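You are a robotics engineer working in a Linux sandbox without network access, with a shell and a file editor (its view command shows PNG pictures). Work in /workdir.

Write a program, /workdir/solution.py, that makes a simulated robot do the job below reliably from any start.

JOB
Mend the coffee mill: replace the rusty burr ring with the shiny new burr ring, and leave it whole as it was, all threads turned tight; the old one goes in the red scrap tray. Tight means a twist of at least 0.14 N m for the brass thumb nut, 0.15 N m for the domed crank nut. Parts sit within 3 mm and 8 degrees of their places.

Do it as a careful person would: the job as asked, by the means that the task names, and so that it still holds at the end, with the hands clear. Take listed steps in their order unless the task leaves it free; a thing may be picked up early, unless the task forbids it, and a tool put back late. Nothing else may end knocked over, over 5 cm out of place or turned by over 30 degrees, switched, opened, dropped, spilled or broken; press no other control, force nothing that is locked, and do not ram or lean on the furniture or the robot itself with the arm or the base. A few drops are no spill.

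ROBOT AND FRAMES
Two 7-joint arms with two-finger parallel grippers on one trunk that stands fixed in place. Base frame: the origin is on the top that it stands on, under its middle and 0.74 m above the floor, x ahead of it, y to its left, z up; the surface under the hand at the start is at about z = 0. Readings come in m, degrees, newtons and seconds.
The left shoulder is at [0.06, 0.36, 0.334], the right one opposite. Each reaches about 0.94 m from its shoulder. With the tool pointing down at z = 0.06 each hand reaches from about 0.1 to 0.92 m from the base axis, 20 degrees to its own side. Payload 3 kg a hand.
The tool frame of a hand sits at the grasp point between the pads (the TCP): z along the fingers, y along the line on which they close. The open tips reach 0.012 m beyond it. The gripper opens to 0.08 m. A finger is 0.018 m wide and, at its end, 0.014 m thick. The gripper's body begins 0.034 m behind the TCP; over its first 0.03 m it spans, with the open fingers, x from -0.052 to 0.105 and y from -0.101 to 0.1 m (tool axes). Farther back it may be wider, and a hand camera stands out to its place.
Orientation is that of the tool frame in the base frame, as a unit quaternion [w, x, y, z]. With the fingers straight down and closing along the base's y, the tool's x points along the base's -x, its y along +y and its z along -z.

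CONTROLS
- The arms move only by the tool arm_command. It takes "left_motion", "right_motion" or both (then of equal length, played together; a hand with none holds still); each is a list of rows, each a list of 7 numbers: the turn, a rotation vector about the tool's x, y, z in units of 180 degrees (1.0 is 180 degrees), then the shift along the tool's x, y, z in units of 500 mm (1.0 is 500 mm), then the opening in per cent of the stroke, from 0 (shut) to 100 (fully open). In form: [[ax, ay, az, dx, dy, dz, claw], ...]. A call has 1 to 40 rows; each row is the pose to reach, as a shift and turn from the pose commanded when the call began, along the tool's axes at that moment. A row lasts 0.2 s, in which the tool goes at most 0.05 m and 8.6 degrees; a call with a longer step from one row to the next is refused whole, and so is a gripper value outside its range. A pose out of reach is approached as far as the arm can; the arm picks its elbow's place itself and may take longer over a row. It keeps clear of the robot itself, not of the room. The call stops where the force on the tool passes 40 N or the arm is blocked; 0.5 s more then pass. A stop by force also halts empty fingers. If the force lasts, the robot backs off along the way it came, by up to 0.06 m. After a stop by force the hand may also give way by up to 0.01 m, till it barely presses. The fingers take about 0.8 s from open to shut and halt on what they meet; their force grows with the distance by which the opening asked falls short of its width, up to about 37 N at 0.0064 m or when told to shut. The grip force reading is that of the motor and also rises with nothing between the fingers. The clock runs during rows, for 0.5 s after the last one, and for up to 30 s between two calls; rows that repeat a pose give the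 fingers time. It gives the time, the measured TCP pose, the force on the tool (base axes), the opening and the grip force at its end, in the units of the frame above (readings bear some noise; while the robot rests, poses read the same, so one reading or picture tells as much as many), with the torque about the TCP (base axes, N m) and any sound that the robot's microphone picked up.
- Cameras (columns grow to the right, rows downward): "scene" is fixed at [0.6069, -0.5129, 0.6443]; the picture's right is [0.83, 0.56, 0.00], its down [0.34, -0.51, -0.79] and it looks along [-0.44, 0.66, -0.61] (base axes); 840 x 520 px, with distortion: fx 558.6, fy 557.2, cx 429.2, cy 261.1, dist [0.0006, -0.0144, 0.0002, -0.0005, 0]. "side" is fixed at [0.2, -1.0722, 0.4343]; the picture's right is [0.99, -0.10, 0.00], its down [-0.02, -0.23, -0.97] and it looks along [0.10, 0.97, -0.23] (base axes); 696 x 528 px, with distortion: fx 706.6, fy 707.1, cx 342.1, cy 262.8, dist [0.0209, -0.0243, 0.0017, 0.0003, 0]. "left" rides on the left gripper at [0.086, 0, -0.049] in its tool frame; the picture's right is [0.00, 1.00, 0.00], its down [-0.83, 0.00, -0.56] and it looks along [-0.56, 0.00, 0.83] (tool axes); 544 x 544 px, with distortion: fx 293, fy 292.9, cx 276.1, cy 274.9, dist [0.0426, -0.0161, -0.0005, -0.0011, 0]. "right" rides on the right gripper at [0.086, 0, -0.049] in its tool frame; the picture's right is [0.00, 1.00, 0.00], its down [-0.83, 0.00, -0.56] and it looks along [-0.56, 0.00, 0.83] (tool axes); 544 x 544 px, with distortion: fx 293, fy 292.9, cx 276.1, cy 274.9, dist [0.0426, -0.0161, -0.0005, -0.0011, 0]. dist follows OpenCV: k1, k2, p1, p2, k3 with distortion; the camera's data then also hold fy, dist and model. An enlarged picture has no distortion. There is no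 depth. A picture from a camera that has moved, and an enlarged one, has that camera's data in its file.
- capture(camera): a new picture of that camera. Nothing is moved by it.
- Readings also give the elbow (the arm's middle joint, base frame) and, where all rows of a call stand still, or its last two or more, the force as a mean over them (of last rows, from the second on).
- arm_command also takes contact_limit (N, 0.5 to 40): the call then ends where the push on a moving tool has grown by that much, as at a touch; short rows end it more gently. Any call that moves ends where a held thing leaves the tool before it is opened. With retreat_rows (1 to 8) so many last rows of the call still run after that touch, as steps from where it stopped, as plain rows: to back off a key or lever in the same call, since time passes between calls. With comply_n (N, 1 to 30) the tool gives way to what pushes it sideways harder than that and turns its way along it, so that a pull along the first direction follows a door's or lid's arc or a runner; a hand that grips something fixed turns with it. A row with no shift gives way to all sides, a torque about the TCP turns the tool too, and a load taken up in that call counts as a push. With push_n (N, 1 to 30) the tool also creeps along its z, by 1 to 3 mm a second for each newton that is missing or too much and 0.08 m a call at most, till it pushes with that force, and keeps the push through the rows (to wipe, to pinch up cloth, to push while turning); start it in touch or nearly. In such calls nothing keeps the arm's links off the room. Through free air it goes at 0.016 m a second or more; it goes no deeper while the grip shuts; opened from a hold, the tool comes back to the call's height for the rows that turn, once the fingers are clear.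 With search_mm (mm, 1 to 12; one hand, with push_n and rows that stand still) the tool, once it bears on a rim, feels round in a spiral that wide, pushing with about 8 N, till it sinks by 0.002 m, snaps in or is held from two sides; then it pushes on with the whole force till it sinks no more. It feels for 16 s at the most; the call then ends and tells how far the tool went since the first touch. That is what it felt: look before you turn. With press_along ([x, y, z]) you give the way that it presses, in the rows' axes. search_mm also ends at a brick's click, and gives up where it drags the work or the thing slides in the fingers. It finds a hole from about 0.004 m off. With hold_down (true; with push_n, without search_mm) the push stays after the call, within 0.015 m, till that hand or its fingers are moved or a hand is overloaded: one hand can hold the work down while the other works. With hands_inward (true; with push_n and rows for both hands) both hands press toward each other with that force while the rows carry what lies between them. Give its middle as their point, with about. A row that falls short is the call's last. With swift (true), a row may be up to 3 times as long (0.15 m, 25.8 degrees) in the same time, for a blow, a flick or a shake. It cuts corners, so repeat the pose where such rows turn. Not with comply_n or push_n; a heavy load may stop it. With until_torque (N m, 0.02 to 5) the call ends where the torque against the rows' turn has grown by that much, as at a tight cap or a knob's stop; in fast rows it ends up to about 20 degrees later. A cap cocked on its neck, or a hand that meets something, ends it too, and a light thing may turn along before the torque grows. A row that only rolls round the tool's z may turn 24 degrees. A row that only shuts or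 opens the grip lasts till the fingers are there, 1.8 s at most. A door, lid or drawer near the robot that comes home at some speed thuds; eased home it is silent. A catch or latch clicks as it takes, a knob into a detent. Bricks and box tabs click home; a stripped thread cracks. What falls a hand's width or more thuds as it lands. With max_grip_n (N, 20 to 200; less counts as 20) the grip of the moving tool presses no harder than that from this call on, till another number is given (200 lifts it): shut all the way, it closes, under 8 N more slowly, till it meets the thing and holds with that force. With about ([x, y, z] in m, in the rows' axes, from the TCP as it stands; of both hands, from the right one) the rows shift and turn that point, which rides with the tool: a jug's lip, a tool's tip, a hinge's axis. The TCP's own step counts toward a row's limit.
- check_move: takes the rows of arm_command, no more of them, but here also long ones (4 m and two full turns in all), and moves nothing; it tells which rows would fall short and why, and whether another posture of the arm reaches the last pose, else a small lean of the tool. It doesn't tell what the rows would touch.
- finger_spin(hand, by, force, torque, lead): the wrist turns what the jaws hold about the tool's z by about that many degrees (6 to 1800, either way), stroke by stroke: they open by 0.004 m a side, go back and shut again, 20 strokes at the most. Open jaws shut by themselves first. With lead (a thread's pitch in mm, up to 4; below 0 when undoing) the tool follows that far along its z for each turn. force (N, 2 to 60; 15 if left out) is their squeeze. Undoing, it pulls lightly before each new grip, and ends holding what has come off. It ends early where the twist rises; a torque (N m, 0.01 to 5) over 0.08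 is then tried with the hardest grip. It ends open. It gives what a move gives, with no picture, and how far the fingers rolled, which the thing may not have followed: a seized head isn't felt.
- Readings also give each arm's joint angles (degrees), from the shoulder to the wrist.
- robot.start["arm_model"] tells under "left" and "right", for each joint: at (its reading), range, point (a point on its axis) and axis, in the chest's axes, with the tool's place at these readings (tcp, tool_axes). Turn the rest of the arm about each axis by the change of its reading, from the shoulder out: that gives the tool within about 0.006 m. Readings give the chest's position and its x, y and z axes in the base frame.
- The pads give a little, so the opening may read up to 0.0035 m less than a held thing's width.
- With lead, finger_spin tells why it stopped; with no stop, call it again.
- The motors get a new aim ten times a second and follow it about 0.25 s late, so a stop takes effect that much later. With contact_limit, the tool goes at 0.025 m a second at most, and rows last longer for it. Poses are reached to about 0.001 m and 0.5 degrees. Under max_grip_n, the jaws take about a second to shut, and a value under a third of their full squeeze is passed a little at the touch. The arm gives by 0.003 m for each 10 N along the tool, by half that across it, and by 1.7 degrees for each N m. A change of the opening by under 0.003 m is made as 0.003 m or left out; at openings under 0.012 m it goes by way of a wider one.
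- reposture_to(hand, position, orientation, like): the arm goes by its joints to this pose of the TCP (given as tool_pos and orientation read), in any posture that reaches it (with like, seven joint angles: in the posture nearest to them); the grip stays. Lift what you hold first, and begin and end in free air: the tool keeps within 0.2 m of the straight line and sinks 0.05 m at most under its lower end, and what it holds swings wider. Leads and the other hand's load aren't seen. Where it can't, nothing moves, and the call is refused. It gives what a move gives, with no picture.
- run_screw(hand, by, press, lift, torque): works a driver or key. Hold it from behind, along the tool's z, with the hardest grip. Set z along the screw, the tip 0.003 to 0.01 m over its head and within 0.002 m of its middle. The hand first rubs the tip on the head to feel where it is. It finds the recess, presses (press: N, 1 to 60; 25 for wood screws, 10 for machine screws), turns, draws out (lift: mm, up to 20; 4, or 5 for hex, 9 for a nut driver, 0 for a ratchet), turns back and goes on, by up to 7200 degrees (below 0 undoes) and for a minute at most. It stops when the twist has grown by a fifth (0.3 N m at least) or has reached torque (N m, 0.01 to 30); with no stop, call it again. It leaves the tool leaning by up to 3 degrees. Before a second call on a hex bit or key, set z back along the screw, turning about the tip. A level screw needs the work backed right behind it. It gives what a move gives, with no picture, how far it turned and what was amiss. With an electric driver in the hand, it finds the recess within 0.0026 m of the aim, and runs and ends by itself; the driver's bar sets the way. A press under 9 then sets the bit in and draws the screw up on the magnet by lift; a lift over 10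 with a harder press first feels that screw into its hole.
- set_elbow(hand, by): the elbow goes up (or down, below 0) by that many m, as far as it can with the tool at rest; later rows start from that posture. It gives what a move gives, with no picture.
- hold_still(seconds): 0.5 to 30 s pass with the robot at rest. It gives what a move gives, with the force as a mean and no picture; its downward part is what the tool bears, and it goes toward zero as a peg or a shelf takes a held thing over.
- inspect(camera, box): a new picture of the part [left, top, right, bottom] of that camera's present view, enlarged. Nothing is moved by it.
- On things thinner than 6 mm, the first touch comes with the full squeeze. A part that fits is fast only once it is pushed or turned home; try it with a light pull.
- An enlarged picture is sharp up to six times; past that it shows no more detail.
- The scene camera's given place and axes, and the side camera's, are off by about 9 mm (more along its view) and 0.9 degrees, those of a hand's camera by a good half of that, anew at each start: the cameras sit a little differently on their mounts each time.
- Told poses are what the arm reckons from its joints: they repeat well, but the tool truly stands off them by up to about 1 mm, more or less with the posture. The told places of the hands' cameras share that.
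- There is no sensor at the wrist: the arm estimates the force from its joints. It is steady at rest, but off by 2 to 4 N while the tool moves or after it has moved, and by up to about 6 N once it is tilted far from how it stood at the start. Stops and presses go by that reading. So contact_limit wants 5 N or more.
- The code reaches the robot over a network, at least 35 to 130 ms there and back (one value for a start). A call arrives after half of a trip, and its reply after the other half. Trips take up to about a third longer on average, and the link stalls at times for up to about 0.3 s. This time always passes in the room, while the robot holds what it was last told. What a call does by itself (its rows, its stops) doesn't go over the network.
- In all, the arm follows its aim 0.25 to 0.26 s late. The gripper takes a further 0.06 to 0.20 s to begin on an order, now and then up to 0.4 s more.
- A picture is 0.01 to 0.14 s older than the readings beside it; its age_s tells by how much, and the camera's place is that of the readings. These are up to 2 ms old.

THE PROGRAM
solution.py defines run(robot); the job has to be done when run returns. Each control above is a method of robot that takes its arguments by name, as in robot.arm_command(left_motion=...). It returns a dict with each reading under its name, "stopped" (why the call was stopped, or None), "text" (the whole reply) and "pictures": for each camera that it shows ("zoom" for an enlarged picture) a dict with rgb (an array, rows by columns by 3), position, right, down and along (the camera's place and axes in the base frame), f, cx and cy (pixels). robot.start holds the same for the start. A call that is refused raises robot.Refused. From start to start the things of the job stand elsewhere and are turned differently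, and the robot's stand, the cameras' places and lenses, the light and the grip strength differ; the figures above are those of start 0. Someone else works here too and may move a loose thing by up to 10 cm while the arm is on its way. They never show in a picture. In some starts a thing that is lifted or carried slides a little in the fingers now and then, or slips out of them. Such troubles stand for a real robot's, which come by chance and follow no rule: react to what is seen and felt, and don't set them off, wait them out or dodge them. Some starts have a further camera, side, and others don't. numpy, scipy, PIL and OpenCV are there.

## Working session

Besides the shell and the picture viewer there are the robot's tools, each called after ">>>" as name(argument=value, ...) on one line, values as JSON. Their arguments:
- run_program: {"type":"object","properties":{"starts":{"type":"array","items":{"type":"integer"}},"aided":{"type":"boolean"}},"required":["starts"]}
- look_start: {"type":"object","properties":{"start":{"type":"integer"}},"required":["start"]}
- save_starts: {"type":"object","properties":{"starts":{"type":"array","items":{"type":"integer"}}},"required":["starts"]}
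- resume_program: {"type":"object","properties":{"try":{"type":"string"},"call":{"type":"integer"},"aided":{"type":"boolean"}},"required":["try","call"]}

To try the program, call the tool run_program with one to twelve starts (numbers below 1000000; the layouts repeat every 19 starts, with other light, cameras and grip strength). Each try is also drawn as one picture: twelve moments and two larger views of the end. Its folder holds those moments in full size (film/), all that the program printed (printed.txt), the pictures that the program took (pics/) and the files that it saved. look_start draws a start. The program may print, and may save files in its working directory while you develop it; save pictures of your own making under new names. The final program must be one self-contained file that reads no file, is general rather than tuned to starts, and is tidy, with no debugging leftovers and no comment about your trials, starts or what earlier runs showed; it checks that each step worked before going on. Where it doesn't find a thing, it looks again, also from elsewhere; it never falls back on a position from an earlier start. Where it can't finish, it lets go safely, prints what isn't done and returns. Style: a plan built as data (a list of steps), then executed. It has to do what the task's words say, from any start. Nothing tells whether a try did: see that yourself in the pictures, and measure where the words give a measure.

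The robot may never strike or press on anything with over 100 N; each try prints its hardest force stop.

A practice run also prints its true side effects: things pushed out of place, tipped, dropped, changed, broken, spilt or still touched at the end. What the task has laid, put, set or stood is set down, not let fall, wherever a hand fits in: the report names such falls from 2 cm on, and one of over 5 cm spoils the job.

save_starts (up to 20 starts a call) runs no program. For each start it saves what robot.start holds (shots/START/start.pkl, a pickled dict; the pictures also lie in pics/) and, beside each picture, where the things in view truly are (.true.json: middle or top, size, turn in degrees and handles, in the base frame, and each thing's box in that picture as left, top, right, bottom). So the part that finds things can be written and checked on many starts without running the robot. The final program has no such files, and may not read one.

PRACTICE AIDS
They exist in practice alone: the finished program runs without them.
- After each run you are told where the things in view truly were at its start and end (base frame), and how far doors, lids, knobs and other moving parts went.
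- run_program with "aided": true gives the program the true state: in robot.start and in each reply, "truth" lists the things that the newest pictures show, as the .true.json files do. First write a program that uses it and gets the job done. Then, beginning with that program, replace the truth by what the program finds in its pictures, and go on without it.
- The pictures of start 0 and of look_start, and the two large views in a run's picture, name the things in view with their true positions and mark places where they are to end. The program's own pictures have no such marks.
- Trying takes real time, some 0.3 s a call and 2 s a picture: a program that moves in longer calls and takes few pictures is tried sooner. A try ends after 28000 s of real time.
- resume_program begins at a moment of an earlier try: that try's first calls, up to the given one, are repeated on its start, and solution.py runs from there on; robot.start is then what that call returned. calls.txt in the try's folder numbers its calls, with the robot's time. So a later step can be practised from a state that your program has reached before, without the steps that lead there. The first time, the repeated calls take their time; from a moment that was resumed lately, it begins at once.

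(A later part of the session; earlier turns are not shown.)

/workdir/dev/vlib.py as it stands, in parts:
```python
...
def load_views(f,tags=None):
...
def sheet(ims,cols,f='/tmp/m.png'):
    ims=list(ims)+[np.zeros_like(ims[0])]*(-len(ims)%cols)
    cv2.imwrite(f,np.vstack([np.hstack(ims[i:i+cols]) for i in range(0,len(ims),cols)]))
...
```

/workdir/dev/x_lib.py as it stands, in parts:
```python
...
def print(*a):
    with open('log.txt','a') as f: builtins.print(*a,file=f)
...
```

```bash
cd /workdir; cat dev/p2_arm.py dev/x_lib.py dev/x_s3.py dev/mkx.sh dev/vlib.py
```

```text
# ---------------------------------------------------------------- driving an arm

ROW_SHIFT, ROW_TURN, ROW_ROLL, MAX_ROWS, FULL_OPENING = 0.04, 8.0, 23.9, 40, 0.08


class Trouble(Exception):
    """A step did not go as planned."""


def between(start, goal, shift=ROW_SHIFT, angle=ROW_TURN):
    """Poses along the straight way from start to goal, one for each row."""
    count = int(max(1, np.ceil(np.linalg.norm(goal.p - start.p) / shift), np.ceil(start.angle_to(goal) / angle - 1e-6)))
    return [start.toward(goal, (i + 1) / count) for i in range(count)]


class Arm:
    """One arm: its last readings, the pose it was last told (aim), and its moves."""

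    def __init__(self, robot, side):
        self.robot, self.side, self.chain = robot, side, Chain(robot.start, side)
        self.note(robot.start)
        self.aim, self.opening = self.pose, min(self.width, FULL_OPENING)

    def note(self, reply):
        w, x, y, z = reply[self.side + '_orientation']
        self.reply = reply
        self.pose = Pose(reply[self.side + '_tool_pos'], Rotation.from_quat([x, y, z, w]).as_matrix())
        self.joints = np.radians(reply[self.side + '_joint angles'])
        self.width = reply[self.side + '_gripper_width']
        self.force = np.array(reply[self.side + '_ft_force'])
        self.torque = np.array(reply[self.side + '_wrist_torque'])

    def rows(self, path):
        rows = []
        for pose, opening in path:
            local = self.aim.inv() @ pose
            rows.append([*(rotvec(local.R) / np.pi).tolist(), *(local.p / 0.5).tolist(), float(100 * opening / FULL_OPENING)])
        return {self.side + '_motion': rows}

    def reaches(self, poses):
        """Whether the robot says that it can pass through these poses from where it stands."""
        return 'fall short' not in self.robot.check_move(**self.rows([(pose, self.opening) for pose in poses]))['text']

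    def play(self, path, **limits):
        """Runs a list of (pose, opening) and tells whether it ran to its end."""
        for first in range(0, len(path), MAX_ROWS):
            part = path[first:first + MAX_ROWS]
            self.note(self.robot.arm_command(**self.rows(part), **limits))
            self.aim, self.opening = part[-1]
            if self.reply['stopped'] or 'out of reach' in self.reply['text']:
                self.aim = self.pose
                return False
        return True

    def go(self, goal, opening=None, shift=ROW_SHIFT, angle=ROW_TURN, rest=0, **limits):
        opening = self.opening if opening is None else opening
        return self.play([(pose, opening) for pose in between(self.aim, goal, shift, angle) + [goal] * rest], **limits)

    def grip(self, opening):
        return self.play([(self.aim, opening)])

    def swing(self, goal, joints):
        x, y, z, w = Rotation.from_matrix(goal.R).as_quat().tolist()
        self.note(self.robot.reposture_to(hand=self.side, position=goal.p.tolist(), orientation=[w, x, y, z],
                                          like=np.degrees(joints).tolist()))
        self.aim = self.pose if self.reply['stopped'] else goal
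        return not self.reply['stopped']

# ---- experiment helpers
import json,builtins,traceback,time,pickle
def print(*a):
    with open('log.txt','a') as f: builtins.print(*a,file=f)
def run(robot):
    try: main(robot)
    except Exception: print(traceback.format_exc()[-900:]); builtins.print('EXC')
MODEL={'arm_model': {'left': {'at': [-18.2, -23.7, -0.48, 140.03, -0.21, 63.66, -18.55], 'range': [[-164.0, 164.0], [-99.0, 99.0], [-164.0, 164.0], [6.0, 174.0], [-164.0, 164.0], [-33.0, 179.0], [-209.0, 119.0]], 'point': [[0.06, 0.36, 0.0], [0.06, 0.36, 0.0], [-0.0607, 0.3203, 0.2894], [0.0109, 0.3446, 0.3225], [0.3718, 0.4659, 0.2262], [0.3718, 0.4659, 0.2262], [0.4552, 0.4939, 0.1192]], 'axis': [[0.0, 0.0, -1.0], [-0.3123, 0.95, 0.0], [0.3818, 0.1255, -0.9157], [-0.3195, 0.9476, -0.0033], [-0.8497, -0.285, 0.4436], [-0.318, 0.9481, -0.0001], [-0.0002, 0.0, 1.0]], 'tcp': [0.4553, 0.4939, 0.0192], 'tool_axes': [[-1.0, 0.0001, -0.0002], [0.0001, 1.0, 0.0], [0.0002, 0.0, -1.0]]}, 'right': {'at': [25.69, 13.66, 5.26, 88.35, -1.26, 78.06, 31.08], 'range': [[-164.0, 164.0], [-99.0, 99.0], [-164.0, 164.0], [6.0, 174.0], [-164.0, 164.0], [-33.0, 179.0], [-209.0, 119.0]], 'point': [[0.06, -0.36, 0.0], [0.06, -0.36, 0.0], [0.1273, -0.3276, 0.3071], [0.1959, -0.2862, 0.2877], [0.5333, -0.0851, 0.2888], [0.5333, -0.0851, 0.2888], [0.6086, -0.0397, 0.1818]], 'axis': [[0.0, 0.0, 1.0], [-0.4336, 0.9011, 0.0], [0.2128, 0.1024, 0.9717], [-0.5121, 0.8587, 0.0217], [0.8379, 0.5049, -0.2072], [-0.5161, 0.8565, 0.0001], [-0.0003, 0.0, -1.0]], 'tcp': [0.6086, -0.0397, 0.0818], 'tool_axes': [[-1.0, 0.0002, 0.0003], [0.0002, 1.0, 0.0], [-0.0003, 0.0, -1.0]]}}, 'chest axes': [[1.0, 0.0, 0.0], [0.0, 1.0, 0.0], [0.0, 0.0, 1.0]], 'chest position': [0.0001, 0.0004, 0.3341]}
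class Resumed:
    def __init__(s,robot):
        s._r=robot; s.start=dict(robot.start if 'right_tool_pos' in robot.start else robot.hold_still(seconds=0.5))
        if 'arm_model' not in s.start: s.start.update(MODEL)
        s.Refused=robot.Refused
    def __getattr__(s,n): return getattr(s._r,n)
def extra(r):
    return ' | '.join(l for l in r['text'].split('\n') if not l.startswith(('left_','right_','chest','time','head','stops so far'))).split('joints allow')[0]
def show(A,tag='',*names):
    e=np.degrees(rotvec(A.pose.R@A.aim.R.T))
    print(f"{tag} t{A.reply['time']} p{A.pose.p.round(4)} err{((A.pose.p-A.aim.p)*1000).round(1)} {e.round(1)} F{A.force} T{A.torque} w{A.width} J{np.degrees(A.joints).round().astype(int).tolist()}",A.reply['stopped'] or '',extra(A.reply)[:300])
    tr(A.reply,*names)
def tr(r,*names):
    for x in r.get('truth',[]):
        if any(n in x['name'] for n in names): print('   T',x['name'],x.get('centre'),x.get('yaw'),x.get('tilt'),x.get('foot_top_z'))
def zoom(A,X=None,half=105):
    if X is None: u=(276,410)
    else:
        d=A.pose.into(X)-[0.086,0,-0.049]; z=d@[-0.5639,0,0.8259]
        u=(276+293*d[1]/z,275+293*(d@[-0.8259,0,-0.5639])/z)
    u=np.clip(u,half,544-half)
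    return A.robot.inspect(camera=A.side,box=[int(u[0]-half),int(u[1]-half),int(u[0]+half),int(u[1]+half)])
def best_posture(K,path,leaf,width=0.04,other=(0.06,0.36,0.334)):
    other=np.array(other)
    Q,ok=K.solve(path[0],K.seeds(path[0]),40); Q=Q[ok]
    if not len(Q): return None
    Q0=Q.copy(); slack=np.full(len(Q),999.); clear=np.full(len(Q),1.)
    hb,hr=hand_balls(width)
    for g in path:
        Q,ok=K.solve(g,Q,10); slack=np.minimum(slack,np.where(ok,K.slack(Q),-1))
        B=K.balls(Q); 
        d=np.minimum.reduce([trunk_distance(B),pedestal_distance(B,other),leaflet_distance(B,leaf),B[...,2]])-LINK_RADII
        d2=pedestal_distance(B[:,5:],K.shoulder)-LINK_RADII[5:]
        P=g.out(hb); h=(np.minimum.reduce([trunk_distance(P),pedestal_distance(P,other),pedestal_distance(P,K.shoulder),leaflet_distance(P,leaf)])-hr).min()
        clear=np.minimum(clear,np.minimum(np.minimum(d.min(1),d2.min(1)),h))
    sc=np.minimum(slack/15,1)*1+np.minimum(clear/0.04,1)-0.002*np.abs(np.degrees(Q0[:,2]))-0.001*np.abs(np.degrees(Q0[:,4]))-5*(slack<1)-5*(clear<0)
    i=sc.argmax(); return Q0[i],round(slack[i]),round(clear[i]*1000)
def visit(A,path,leaf,tag='visit'):
    q,s,c=best_posture(A.chain,path,leaf); A.swing(path[0],q); show(A,f'{tag} slack{s} clear{c} q{np.degrees(q).round()}')
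    print('   reaches',A.reaches(path[1:]))

MT=Pose([0.08794068,-0.00361721,-0.04700645],[[-0.00458927,-0.82279115,-0.56832532],[0.99995528,-0.00847517,0.00419519],[-0.00826842,-0.56828065,0.82279325]])
leaf=standing(vec(0.49,0.045),-92)@Pose((0,-0.0965,0))
c=vec(0.2745,0.1712); Y=-64
def look(A,X=None,half=105):
    r=zoom(A,X,half); tr(r,'box'); return View(r['pictures']['zoom'],A.width,MT)
def must(ok,A,tag='',*n):
    if not ok: show(A,'STOP '+tag,*n); raise Trouble(tag)
def locate(A,shape,pose,half=90,others=Shape(),fr=ON_TABLE,reach=0.004):
    A.go(A.aim,rest=1); v=look(A,pose.p+0.01*UP,half); P,s=match([v],shape,pose,fr,reach,others); print('   fit',P.p.round(4),round(P.yaw,1),round(P.tilt,1),round(s,2)); return P
def up_visit(A,path,tag='visit'):
    must(A.go(A.aim.at_height(max(A.aim.p[2],0.26))),A,'up'); visit(A,path,leaf,tag)
#!/bin/bash
# experiment build: mkx.sh main.py
cd /workdir; (cat dev/a1_frames.py dev/a2_shapes.py dev/a3_sight.py; sed -n '/^class Chain/,$p' dev/p1_geom.py; cat dev/p2_arm.py dev/x_lib.py dev/x_s3.py "$1") > solution.py; python3 -m py_compile solution.py
import glob,json,pickle,time,os
for _f in sorted(glob.glob('/workdir/dev/a[0-9]_*.py')): exec(compile(open(_f).read(),_f,'exec'))
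def load_views(f,tags=None):
    out=[]
    for v in pickle.load(open(f,'rb')):
        if tags and v['tag'] not in tags: continue
        p=dict(v['pic'])
        if 'dist' in p:
            p['rgb']=cv2.undistort(p['rgb'],np.array([[p['f'],0,p['cx']],[0,p['fy'],p['cy']],[0,0,1]]),np.array(p['dist']))
        w=View(p,v['width'],NOMINAL_MOUNT); w.tag=v['tag']; w.truth=v.get('truth',[]); out.append(w)
    return out
def png_view(f,width,mount=NOMINAL_MOUNT):
    p=json.load(open(f.replace('.png','.json'))); p['rgb']=cv2.imread(f)[...,::-1].copy()
    if 'dist' in p: p['rgb']=cv2.undistort(p['rgb'],np.array([[p['f'],0,p['cx']],[0,p['fy'],p['cy']],[0,0,1]]),np.array(p['dist']))
    return View(p,width,mount)
def overlay(view,shapes,scale=1.5,gamma=0.7):
    im=cv2.resize((255*(view.image/255)**gamma).astype(np.uint8)[...,::-1],None,fx=scale,fy=scale,interpolation=cv2.INTER_CUBIC).copy()
    allS=sum(shapes,Shape())
    for s in shapes:
        pts,_=view.outline(s,allS,spacing=4)
        for u in view.pixels(pts): cv2.circle(im,(int(round(((u[0]+.5)*scale-.5)*16)),int(round(((u[1]+.5)*scale-.5)*16))),12,(0,255,0),-1,cv2.LINE_AA,4)
    return im
def sheet(ims,cols,f='/tmp/m.png'):
    ims=list(ims)+[np.zeros_like(ims[0])]*(-len(ims)%cols)
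    cv2.imwrite(f,np.vstack([np.hstack(ims[i:i+cols]) for i in range(0,len(ims),cols)]))
def ortho(view,pose,half,n=700,grid=0.005,gamma=0.7):
    g=(np.arange(n)-n/2)*2*half/n; X,Y=np.meshgrid(g,-g); P=pose.out(np.stack([X,Y,0*X],-1))
    im=cv2.remap((255*(view.image/255)**gamma).astype(np.uint8)[...,::-1],view.pixels(P).astype(np.float32),None,cv2.INTER_CUBIC).copy()
    k=int(half/grid)
    for i in range(-k,k+1):
        u=int(round(n/2+i*grid*n/2/half))
        for j in range(-k,k+1): cv2.circle(im,(u,int(round(n/2+j*grid*n/2/half))),2 if i*j==0 else 1,(0,255,0),-1)
        if i%2==0: cv2.putText(im,f'{i*grid*1000:.0f}',(u-8,12),0,0.4,(255,255,0),1)
    return im
def mill_truth(views):
    for v in views:
        for t in v.truth:
            if t['name']=='coffee mill box': return standing(vec(*t['centre'][:2]),t['yaw'])
def mdesc(m):
    d=NOMINAL_MOUNT.inv()@m; return f'{(d.p*1000).round(2)} {np.degrees(rotvec(d.R)).round(2)}'
def whole():
    return BOX+HOPPER.placed(standing(0.09*UP,45))+THUMB_NUT.at(*STUDS[0][:2],0.095)+THUMB_NUT.at(*STUDS[1][:2],0.095)+CRANK.at(0,0,0.147)+DOME_NUT.at(0,0,0.161)
def truth_of(run):
    T={}
    for v in pickle.load(open(f'{run}/views.pkl','rb')):
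        for t in v['truth']: T[t['name']]=t
    s=run.split('start')[1]
    for f in glob.glob(f'/workdir/shots/{s}/pics/*.true.json'):
        for t in json.load(open(f))['things']: T.setdefault(t['name'],t)
    return T
def tpose(t): return standing(vec(*(t.get('centre') or t['top'])[:2]),t['yaw'])
```

```bash
cd /workdir; ls runs/029_start0 runs/029_start0/pics shots/0 shots/0/pics; cat shots/0/pics/000_scene.true.json | head -c 3500; echo; python3 -c "
import pickle
v=pickle.load(open('runs/029_start0/views.pkl','rb'))
for x in v: print(x['tag'],x['width'],x['pic']['rgb'].shape,{k:(val if k!='rgb' else 0) for k,val in x['pic'].items()})
"
```

```text
runs/029_start0:
calls.txt
film
film.png
log.txt
pics
printed.txt
solution.py
start.pkl
views.pkl

runs/029_start0/pics:
000_left.json
000_left.png
000_right.json
000_right.png
000_scene.json
000_scene.png
000_side.json
000_side.png
005_zoom.json
005_zoom.png
008_zoom.json
008_zoom.png
009_zoom.json
009_zoom.png
013_zoom.json
013_zoom.png
015_zoom.json
015_zoom.png
018_zoom.json
018_zoom.png

shots/0:
pics
start.pkl

shots/0/pics:
000_left.json
000_left.png
000_left.true.json
000_right.json
000_right.png
000_right.true.json
000_scene.json
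000_scene.png
000_scene.true.json
000_side.json
000_side.png
000_side.true.json
{"time_s": 0.0, "things": [{"name": "coffee mill box", "centre": [0.241, 0.198, 0.087], "size": [0.136, 0.136, 0.174], "yaw": -144.0, "tilt": 0, "foot_top_z": [0.0, 0.174], "box": [437, 212, 519, 295]}, {"name": "grounds drawer", "centre": [0.231, 0.211, 0.031], "size": [0.082, 0.118, 0.037], "yaw": -144.0, "tilt": 0, "foot_top_z": [0.013, 0.05]}, {"name": "shiny new burr ring", "centre": [0.106, 0.12, 0.011], "size": [0.046, 0.036, 0.022], "yaw": -4.0, "tilt": 0, "foot_top_z": [0.0, 0.022], "box": [380, 252, 404, 275]}, {"name": "copper hopper", "centre": [0.241, 0.198, 0.118], "size": [0.158, 0.064, 0.056], "yaw": -99.0, "tilt": 0, "foot_top_z": [0.09, 0.146], "box": [445, 197, 509, 254]}, {"name": "mill crank", "centre": [0.208, 0.175, 0.166], "size": [0.101, 0.024, 0.037], "yaw": -144.0, "tilt": 0, "foot_top_z": [0.147, 0.184], "box": [427, 184, 486, 208]}, {"name": "brass thumb nut", "centre": [0.23, 0.131, 0.103], "size": [0.022, 0.022, 0.016], "yaw": -144.0, "tilt": 0, "foot_top_z": [0.095, 0.111], "box": [446, 236, 459, 249]}, {"name": "brass thumb nut", "centre": [0.252, 0.266, 0.103], "size": [0.022, 0.022, 0.016], "yaw": -144.0, "tilt": 0, "foot_top_z": [0.095, 0.111], "box": [498, 204, 509, 217]}, {"name": "domed crank nut", "centre": [0.241, 0.198, 0.171], "size": [0.024, 0.024, 0.019], "yaw": -144.0, "tilt": 0, "foot_top_z": [0.161, 0.18], "box": [473, 187, 488, 201]}, {"name": "scrap", "top": [0.283, -0.126, 0.004], "size": [0.124, 0.094], "yaw": -125.0}, {"name": "leaflet", "centre": [0.587, 0.307, 0.133], "size": [0.42, 0.193, 0.265], "yaw": -70.0, "tilt": 0, "foot_top_z": [0.0, 0.265], "box": [621, 121, 813, 421]}]}
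survey 0.08 (544, 544, 3) {'position': array([ 0.27  , -0.1508,  0.5385]), 'right': array([-1.717e-01,  9.852e-01,  3.000e-04]), 'down': array([0.9623, 0.1677, 0.214 ]), 'along': array([ 0.2108,  0.0371, -0.9768]), 'f': 299.9, 'cx': 275.1, 'cy': 274.4, 'age_s': 0.025, 'rgb': 0}
survey 0.08 (544, 544, 3) {'position': array([0.2694, 0.1889, 0.5383]), 'right': array([-0.1699,  0.9855, -0.002 ]), 'down': array([0.9623, 0.1665, 0.2149]), 'along': array([ 0.2122,  0.0346, -0.9766]), 'f': 299.9, 'cx': 275.1, 'cy': 274.4, 'age_s': 0.032, 'rgb': 0}
ringzoom 0.08 (544, 544, 3) {'position': array([0.2694, 0.1889, 0.5383]), 'right': array([-0.17  ,  0.9855, -0.002 ]), 'down': array([0.9623, 0.1665, 0.2149]), 'along': array([ 0.2122,  0.0346, -0.9766]), 'f': 1610.0, 'cx': 407.9, 'cy': 1212.4, 'age_s': 0.049, 'rgb': 0}
cal 0.08 (544, 544, 3) {'position': array([0.1774, 0.14  , 0.2898]), 'right': array([-0.6669,  0.7451,  0.    ]), 'down': array([0.6159, 0.5512, 0.5628]), 'along': array([ 0.4193,  0.3753, -0.8266]), 'f': 474.6, 'cx': 271.6, 'cy': 320.1, 'age_s': 0.03, 'rgb': 0}
cal 0.08 (544, 544, 3) {'position': array([0.2736, 0.1185, 0.2899]), 'right': array([-9.267e-01, -3.758e-01,  6.000e-04]), 'down': array([-0.3112,  0.768 ,  0.5597]), 'along': array([-0.2108,  0.5185, -0.8287]), 'f': 474.6, 'cx': 273.1, 'cy': 318.5, 'age_s': 0.029, 'rgb': 0}
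cal 0.08 (544, 544, 3) {'position': array([0.3271, 0.2009, 0.2898]), 'right': array([ 0.0384, -0.9992, -0.0015]), 'down': array([-0.8271, -0.0327,  0.5611]), 'along': array([-0.5607, -0.0203, -0.8278]), 'f': 474.6, 'cx': 271.6, 'cy': 320.1, 'age_s': 0.028, 'rgb': 0}
```

```bash
cd /workdir; cat > /tmp/s1.py <<'E'
exec(open('/workdir/dev/vlib.py').read())
ims=[]
for s in (0,1,2,4):
    for v in load_views(f'runs/029_start{s}/views.pkl',['survey']): ims.append(v.image.astype(np.uint8)[...,::-1])
sheet(ims,4)
E
python3 /tmp/s1.py
```

```text
(no output)
```

View /tmp/m.png

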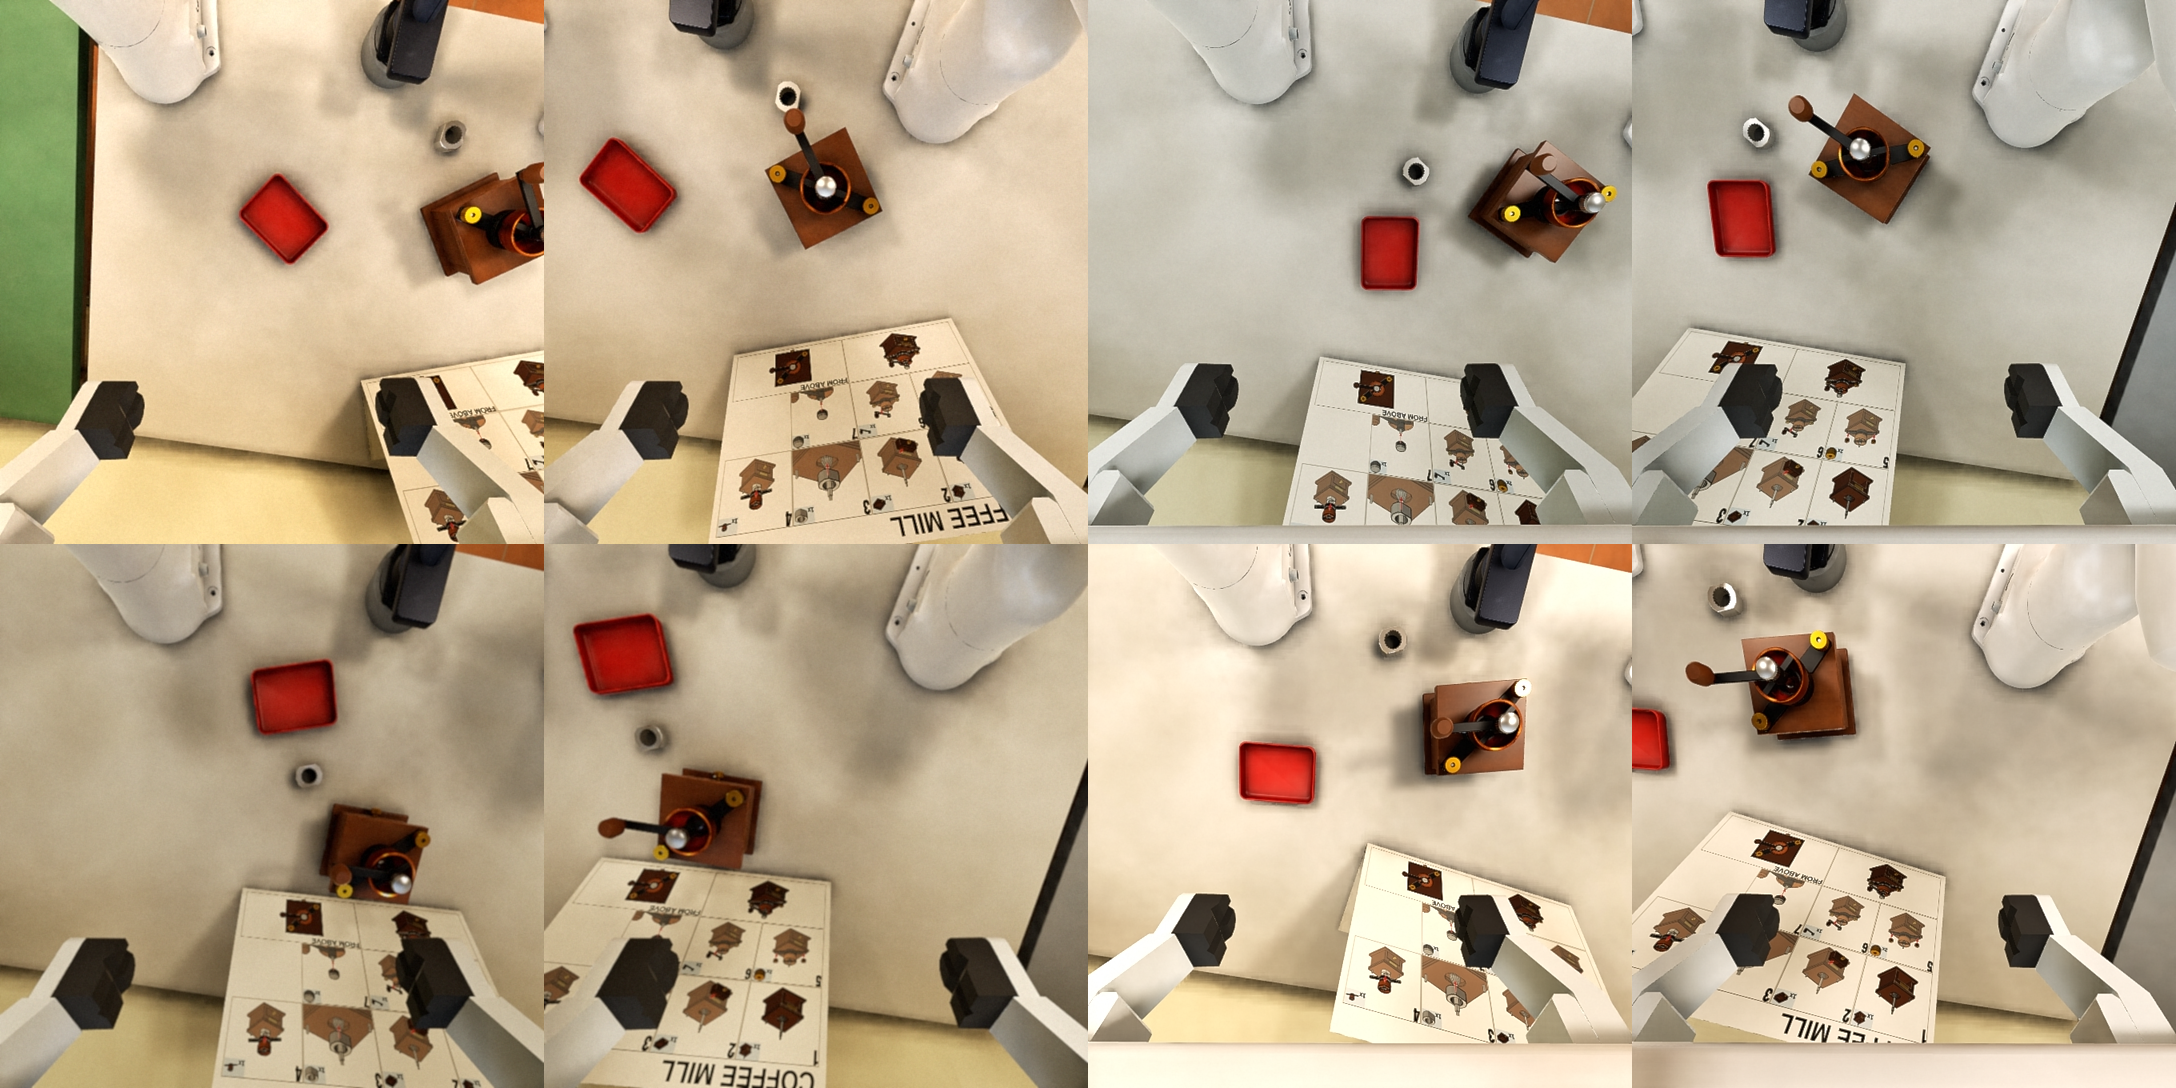

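```bash
cd /workdir; cat > /tmp/lay.py <<'E'
import json,glob,numpy as np,pickle
for s in list(range(20))+[24,29,30,33,43]:
    T={}
    for f in glob.glob(f'shots/{s}/pics/*.true.json'):
        for t in json.load(open(f))['things']: T.setdefault(t['name'],t)
    st=pickle.load(open(f'shots/{s}/start.pkl','rb'))
    f=lambda n:(lambda t:'   ---        ' if t is None else f"({(t.get('centre') or t['top'])[0]:.3f},{(t.get('centre') or t['top'])[1]:+.3f}){t['yaw']:+5.0f}")(T.get(n))
    print(s,'mill',f('coffee mill box'),'ring',f('shiny new burr ring'),'tray',f('scrap'),'leaf',f('leaflet'),'R',st['right_tool_pos'],'L',st['left_tool_pos'],'side' in st['pictures'], set(T)-{'coffee mill box','shiny new burr ring','scrap','leaflet','grounds drawer','copper hopper','mill crank','brass thumb nut','domed crank nut'})
E
python3 /tmp/lay.py; cat runs/029_start0/solution.py | sed -n '/^def main/,$p'; cat runs/029_start0/printed.txt
```

```text
0 mill (0.241,+0.198) -144 ring (0.106,+0.120)   -4 tray (0.283,-0.126) -125 leaf (0.587,+0.307)  -70 R [0.4833, 0.0391, 0.4278] L [0.386, 0.4655, 0.4169] True set()
1 mill (0.210,+0.128) -113 ring (0.190,-0.068) -121 tray (0.334,-0.085)  +10 leaf (0.653,+0.033)  -90 R [0.4832, -0.0447, 0.4294] L [0.486, 0.4087, 0.379] True set()
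2 mill (0.399,+0.042)  -89 ring (0.293,-0.081)  -68 tray (0.176,-0.129)  -72 leaf (0.603,+0.057)  -86 R [0.5344, -0.2251, 0.3407] L [0.5159, 0.2298, 0.3601] True {'rusty burr ring'}
3 mill (0.275,+0.170)  -64 ring (0.262,-0.001)  +11 tray (0.176,-0.197)  -63 leaf (0.490,+0.045)  -92 R [0.6086, -0.0398, 0.4159] L [0.4554, 0.4938, 0.3532] True {'rusty burr ring'}
4 mill (0.206,+0.020)  -76 ring (0.089,-0.128)  -68 tray (0.331,-0.286)  -84 leaf (0.554,+0.088)  -98 R [0.4823, -0.3386, 0.3624] L [0.5568, 0.0564, 0.3513] True {'red scrap tray'}
5 mill (0.130,+0.101)  -24 ring (0.306,+0.220) -110 tray (0.320,+0.031)   -3 leaf (0.600,+0.319) -102 R [0.5545, 0.0766, 0.3558] L [0.4057, 0.5351, 0.4025] True {'rusty burr ring', 'red scrap tray'}
6 mill (0.272,+0.172)  -85 ring (0.055,+0.222)  -87 tray (0.276,-0.087) -102 leaf (0.596,+0.172)  -93 R [0.5347, 0.0015, 0.3932] L [0.4474, 0.5011, 0.3295] True set()
7 mill (0.359,+0.208)  -77 ring (0.286,+0.073) -162 tray (0.138,+0.010) +162 leaf (0.587,+0.208)  -97 R [0.4822, 0.0554, 0.4121] L [0.4141, 0.5264, 0.3854] True {'rusty burr ring'}
8 mill (0.259,+0.105) -108 ring (0.140,-0.045) +103 tray (0.316,-0.133)  -50 leaf (0.567,+0.069)  -83 R [0.4795, -0.073, 0.3612] L [0.5282, 0.3276, 0.421] True {'rusty burr ring', 'red scrap tray'}
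9 mill (0.185,+0.121)  -42 ring (0.388,+0.109) +154 tray (0.251,-0.158)  -53 leaf (0.573,+0.000)  -83 R [0.5829, -0.0643, 0.3494] L [0.4638, 0.486, 0.3546] True {'rusty burr ring'}
10 mill (0.136,+0.149) -107 ring (0.194,-0.026) +159 tray (0.382,+0.053)  -77 leaf (0.598,+0.022)  -83 R [0.4856, 0.0057, 0.4246] L [0.37, 0.5496, 0.4322] True {'rusty burr ring', 'red scrap tray'}
11 mill (0.272,+0.345) -133 ring (0.381,+0.139)   +0 tray (0.168,+0.023) -121 leaf (0.562,+0.236)  -94 R [0.6327, 0.0199, 0.326] L [0.4601, 0.5028, 0.3484] True {'rusty burr ring'}
12 mill (0.178,+0.181) -112 ring (0.316,-0.047) -126 tray (0.062,-0.169)  +40 leaf (0.517,-0.033)  -79 R [0.4828, 0.0479, 0.3703] L [0.3731, 0.504, 0.4324] True {'rusty burr ring'}
13 mill (0.190,+0.123) -107 ring (0.175,-0.058)  +72 tray (0.350,-0.092) +180 leaf (0.574,+0.111)  -83 R [0.4818, -0.0596, 0.357] L [0.5018, 0.4463, 0.3243] True {'rusty burr ring', 'red scrap tray'}
14 mill (0.171,+0.028)  -64 ring (0.031,-0.101)  -47 tray (0.394,+0.112)   +4 leaf (0.620,+0.058)  -85 R [0.5689, -0.1332, 0.3888] L [0.4948, 0.3336, 0.4128] True set()
15 mill (0.164,+0.184) -132 ring (0.434,+0.063)  +36 tray (0.208,-0.179)  +84 leaf (0.601,-0.009)  -86 R [0.4842, 0.029, 0.4099] L [0.3958, 0.5427, 0.383] True set()
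16 mill (0.202,+0.122)  -97 ring (0.440,+0.043) +176 tray (0.374,-0.258)  +53 leaf (0.613,+0.075)  -91 R [0.5217, -0.1252, 0.3655] L [0.4611, 0.3882, 0.3249] True {'red scrap tray'}
17 mill (0.351,+0.201)  -64 ring (0.193,+0.225) +117 tray (0.298,-0.017) -142 leaf (0.617,+0.143)  -99 R [0.614, 0.0296, 0.3349] L [0.4568, 0.5071, 0.3263] True {'rusty burr ring'}
18 mill (0.225,+0.080) -120 ring (0.059,+0.176)  -91 tray (0.377,-0.211) -104 leaf (0.587,+0.038)  -90 R [0.4835, -0.0369, 0.4036] L [0.4057, 0.334, 0.4209] True {'rusty burr ring', 'red scrap tray'}
19 mill (0.241,+0.198) -144 ring (0.106,+0.119)   -4 tray (0.283,-0.126) -125 leaf (0.587,+0.307)  -70 R [0.574, 0.1055, 0.362] L [0.4528, 0.4963, 0.3618] True set()
24 mill (0.130,+0.101)  -24 ring (0.306,+0.220) -110 tray (0.320,+0.031)   -3 leaf (0.600,+0.319) -102 R [0.4851, 0.0119, 0.4193] L [0.3928, 0.4871, 0.3894] True {'rusty burr ring', 'red scrap tray'}
29 mill (0.137,+0.149) -107 ring (0.194,-0.026) +159 tray (0.382,+0.053)  -77 leaf (0.598,+0.022)  -83 R [0.6268, 0.0066, 0.3451] L [0.3863, 0.5616, 0.4321] True {'rusty burr ring', 'red scrap tray'}
30 mill (0.271,+0.345) -133 ring (0.381,+0.139)   +0 tray (0.168,+0.023) -121 leaf (0.562,+0.236)  -94 R [0.4776, 0.0845, 0.371] L [0.3904, 0.5372, 0.4186] True {'rusty burr ring'}
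33 mill (0.171,+0.028)  -64 ring (0.031,-0.101)  -47 tray (0.394,+0.112)   +4 leaf (0.620,+0.058)  -85 R [0.5317, -0.1912, 0.3454] L [0.4746, 0.224, 0.3243] True {'rusty burr ring', 'red scrap tray'}
43 mill (0.130,+0.101)  -24 ring (0.306,+0.220) -110 tray (0.320,+0.031)   -3 leaf (0.600,+0.319) -102 R [0.531, 0.0678, 0.394] L [0.4518, 0.4868, 0.4137] True {'red scrap tray'}
def main(robot):
    A=Arm(robot,'right'); L=Arm(robot,'left'); T={}; V=[]
    def seen(r):
        for x in r['truth']: T[x['name']]=x
    def keep(tag,r):
        seen(r); p=list(r['pictures'].values())[0]; V.append(dict(tag=tag,pic=p,tool=(A.pose.p,A.pose.R),width=A.width,truth=r['truth'])); pickle.dump(V,open('views.pkl','wb'))
    seen(robot.start); far=standing(vec(2,0),-90)
    l=T['leaflet']; leaf=standing(vec(*l['centre'][:2]),l['yaw'])@Pose((0,-0.0965,0))
    b=T['coffee mill box']; c=vec(*b['centre'][:2]); y=b['yaw']; az=bearing(c-A.chain.shoulder)
    j1=-np.clip(bearing(c-L.chain.shoulder)+180,100,160)
    q=np.radians([[j1,25,0,50,0,95,0]]); p,R,_,_=L.chain.forward(q); L.swing(Pose(p[0],R[0]),q[0]); show(L,'left')
    for p in [(0.33,-0.14,0.46),(0.33,0.2,0.46)]:
        g=tool(p,10,22); A.swing(g,best_posture(A.chain,[g],far)[0]); A.go(g,0.08); keep('survey',robot.inspect(camera='right',box=[0,0,544,544]))
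    n=vec(*T['shiny new burr ring']['centre']); keep('ringzoom',zoom(A,n,50))
    ys=[az-30,az+40,az+110]
    path=[tool(c+0.24*UP,a) for a in ys]; r=best_posture(A.chain,path,leaf)
    try: A.swing(path[0],r[0])
    except robot.Refused as e:
        print('refused',e); g=path[0].shifted(0.08*heading(-50)); A.swing(g,A.chain.solve(g,r[0][None])[0][0])
    for g in path:
        ok=A.go(g,rest=1); show(A,f'cal {ok}'); keep('cal',zoom(A,c+0.13*UP,170))
    A.grip(0); print('grip',A.reply['right_gripper_force'],A.width)
    pickle.dump({k:v for k,v in robot.start.items() if k!='pictures'},open('start.pkl','wb'))
```

```bash
cd /workdir; cat > /tmp/s1.py <<'E'
exec(open('/workdir/dev/vlib.py').read())
ims=[]
for s in (5,6,7,8,9,11):
    for v in load_views(f'runs/029_start{s}/views.pkl',['survey']): ims.append(v.image.astype(np.uint8)[...,::-1])
sheet([cv2.resize(i,None,fx=.8,fy=.8,interpolation=cv2.INTER_AREA) for i in ims],4)
E
python3 /tmp/s1.py
```

```text
(no output)
```

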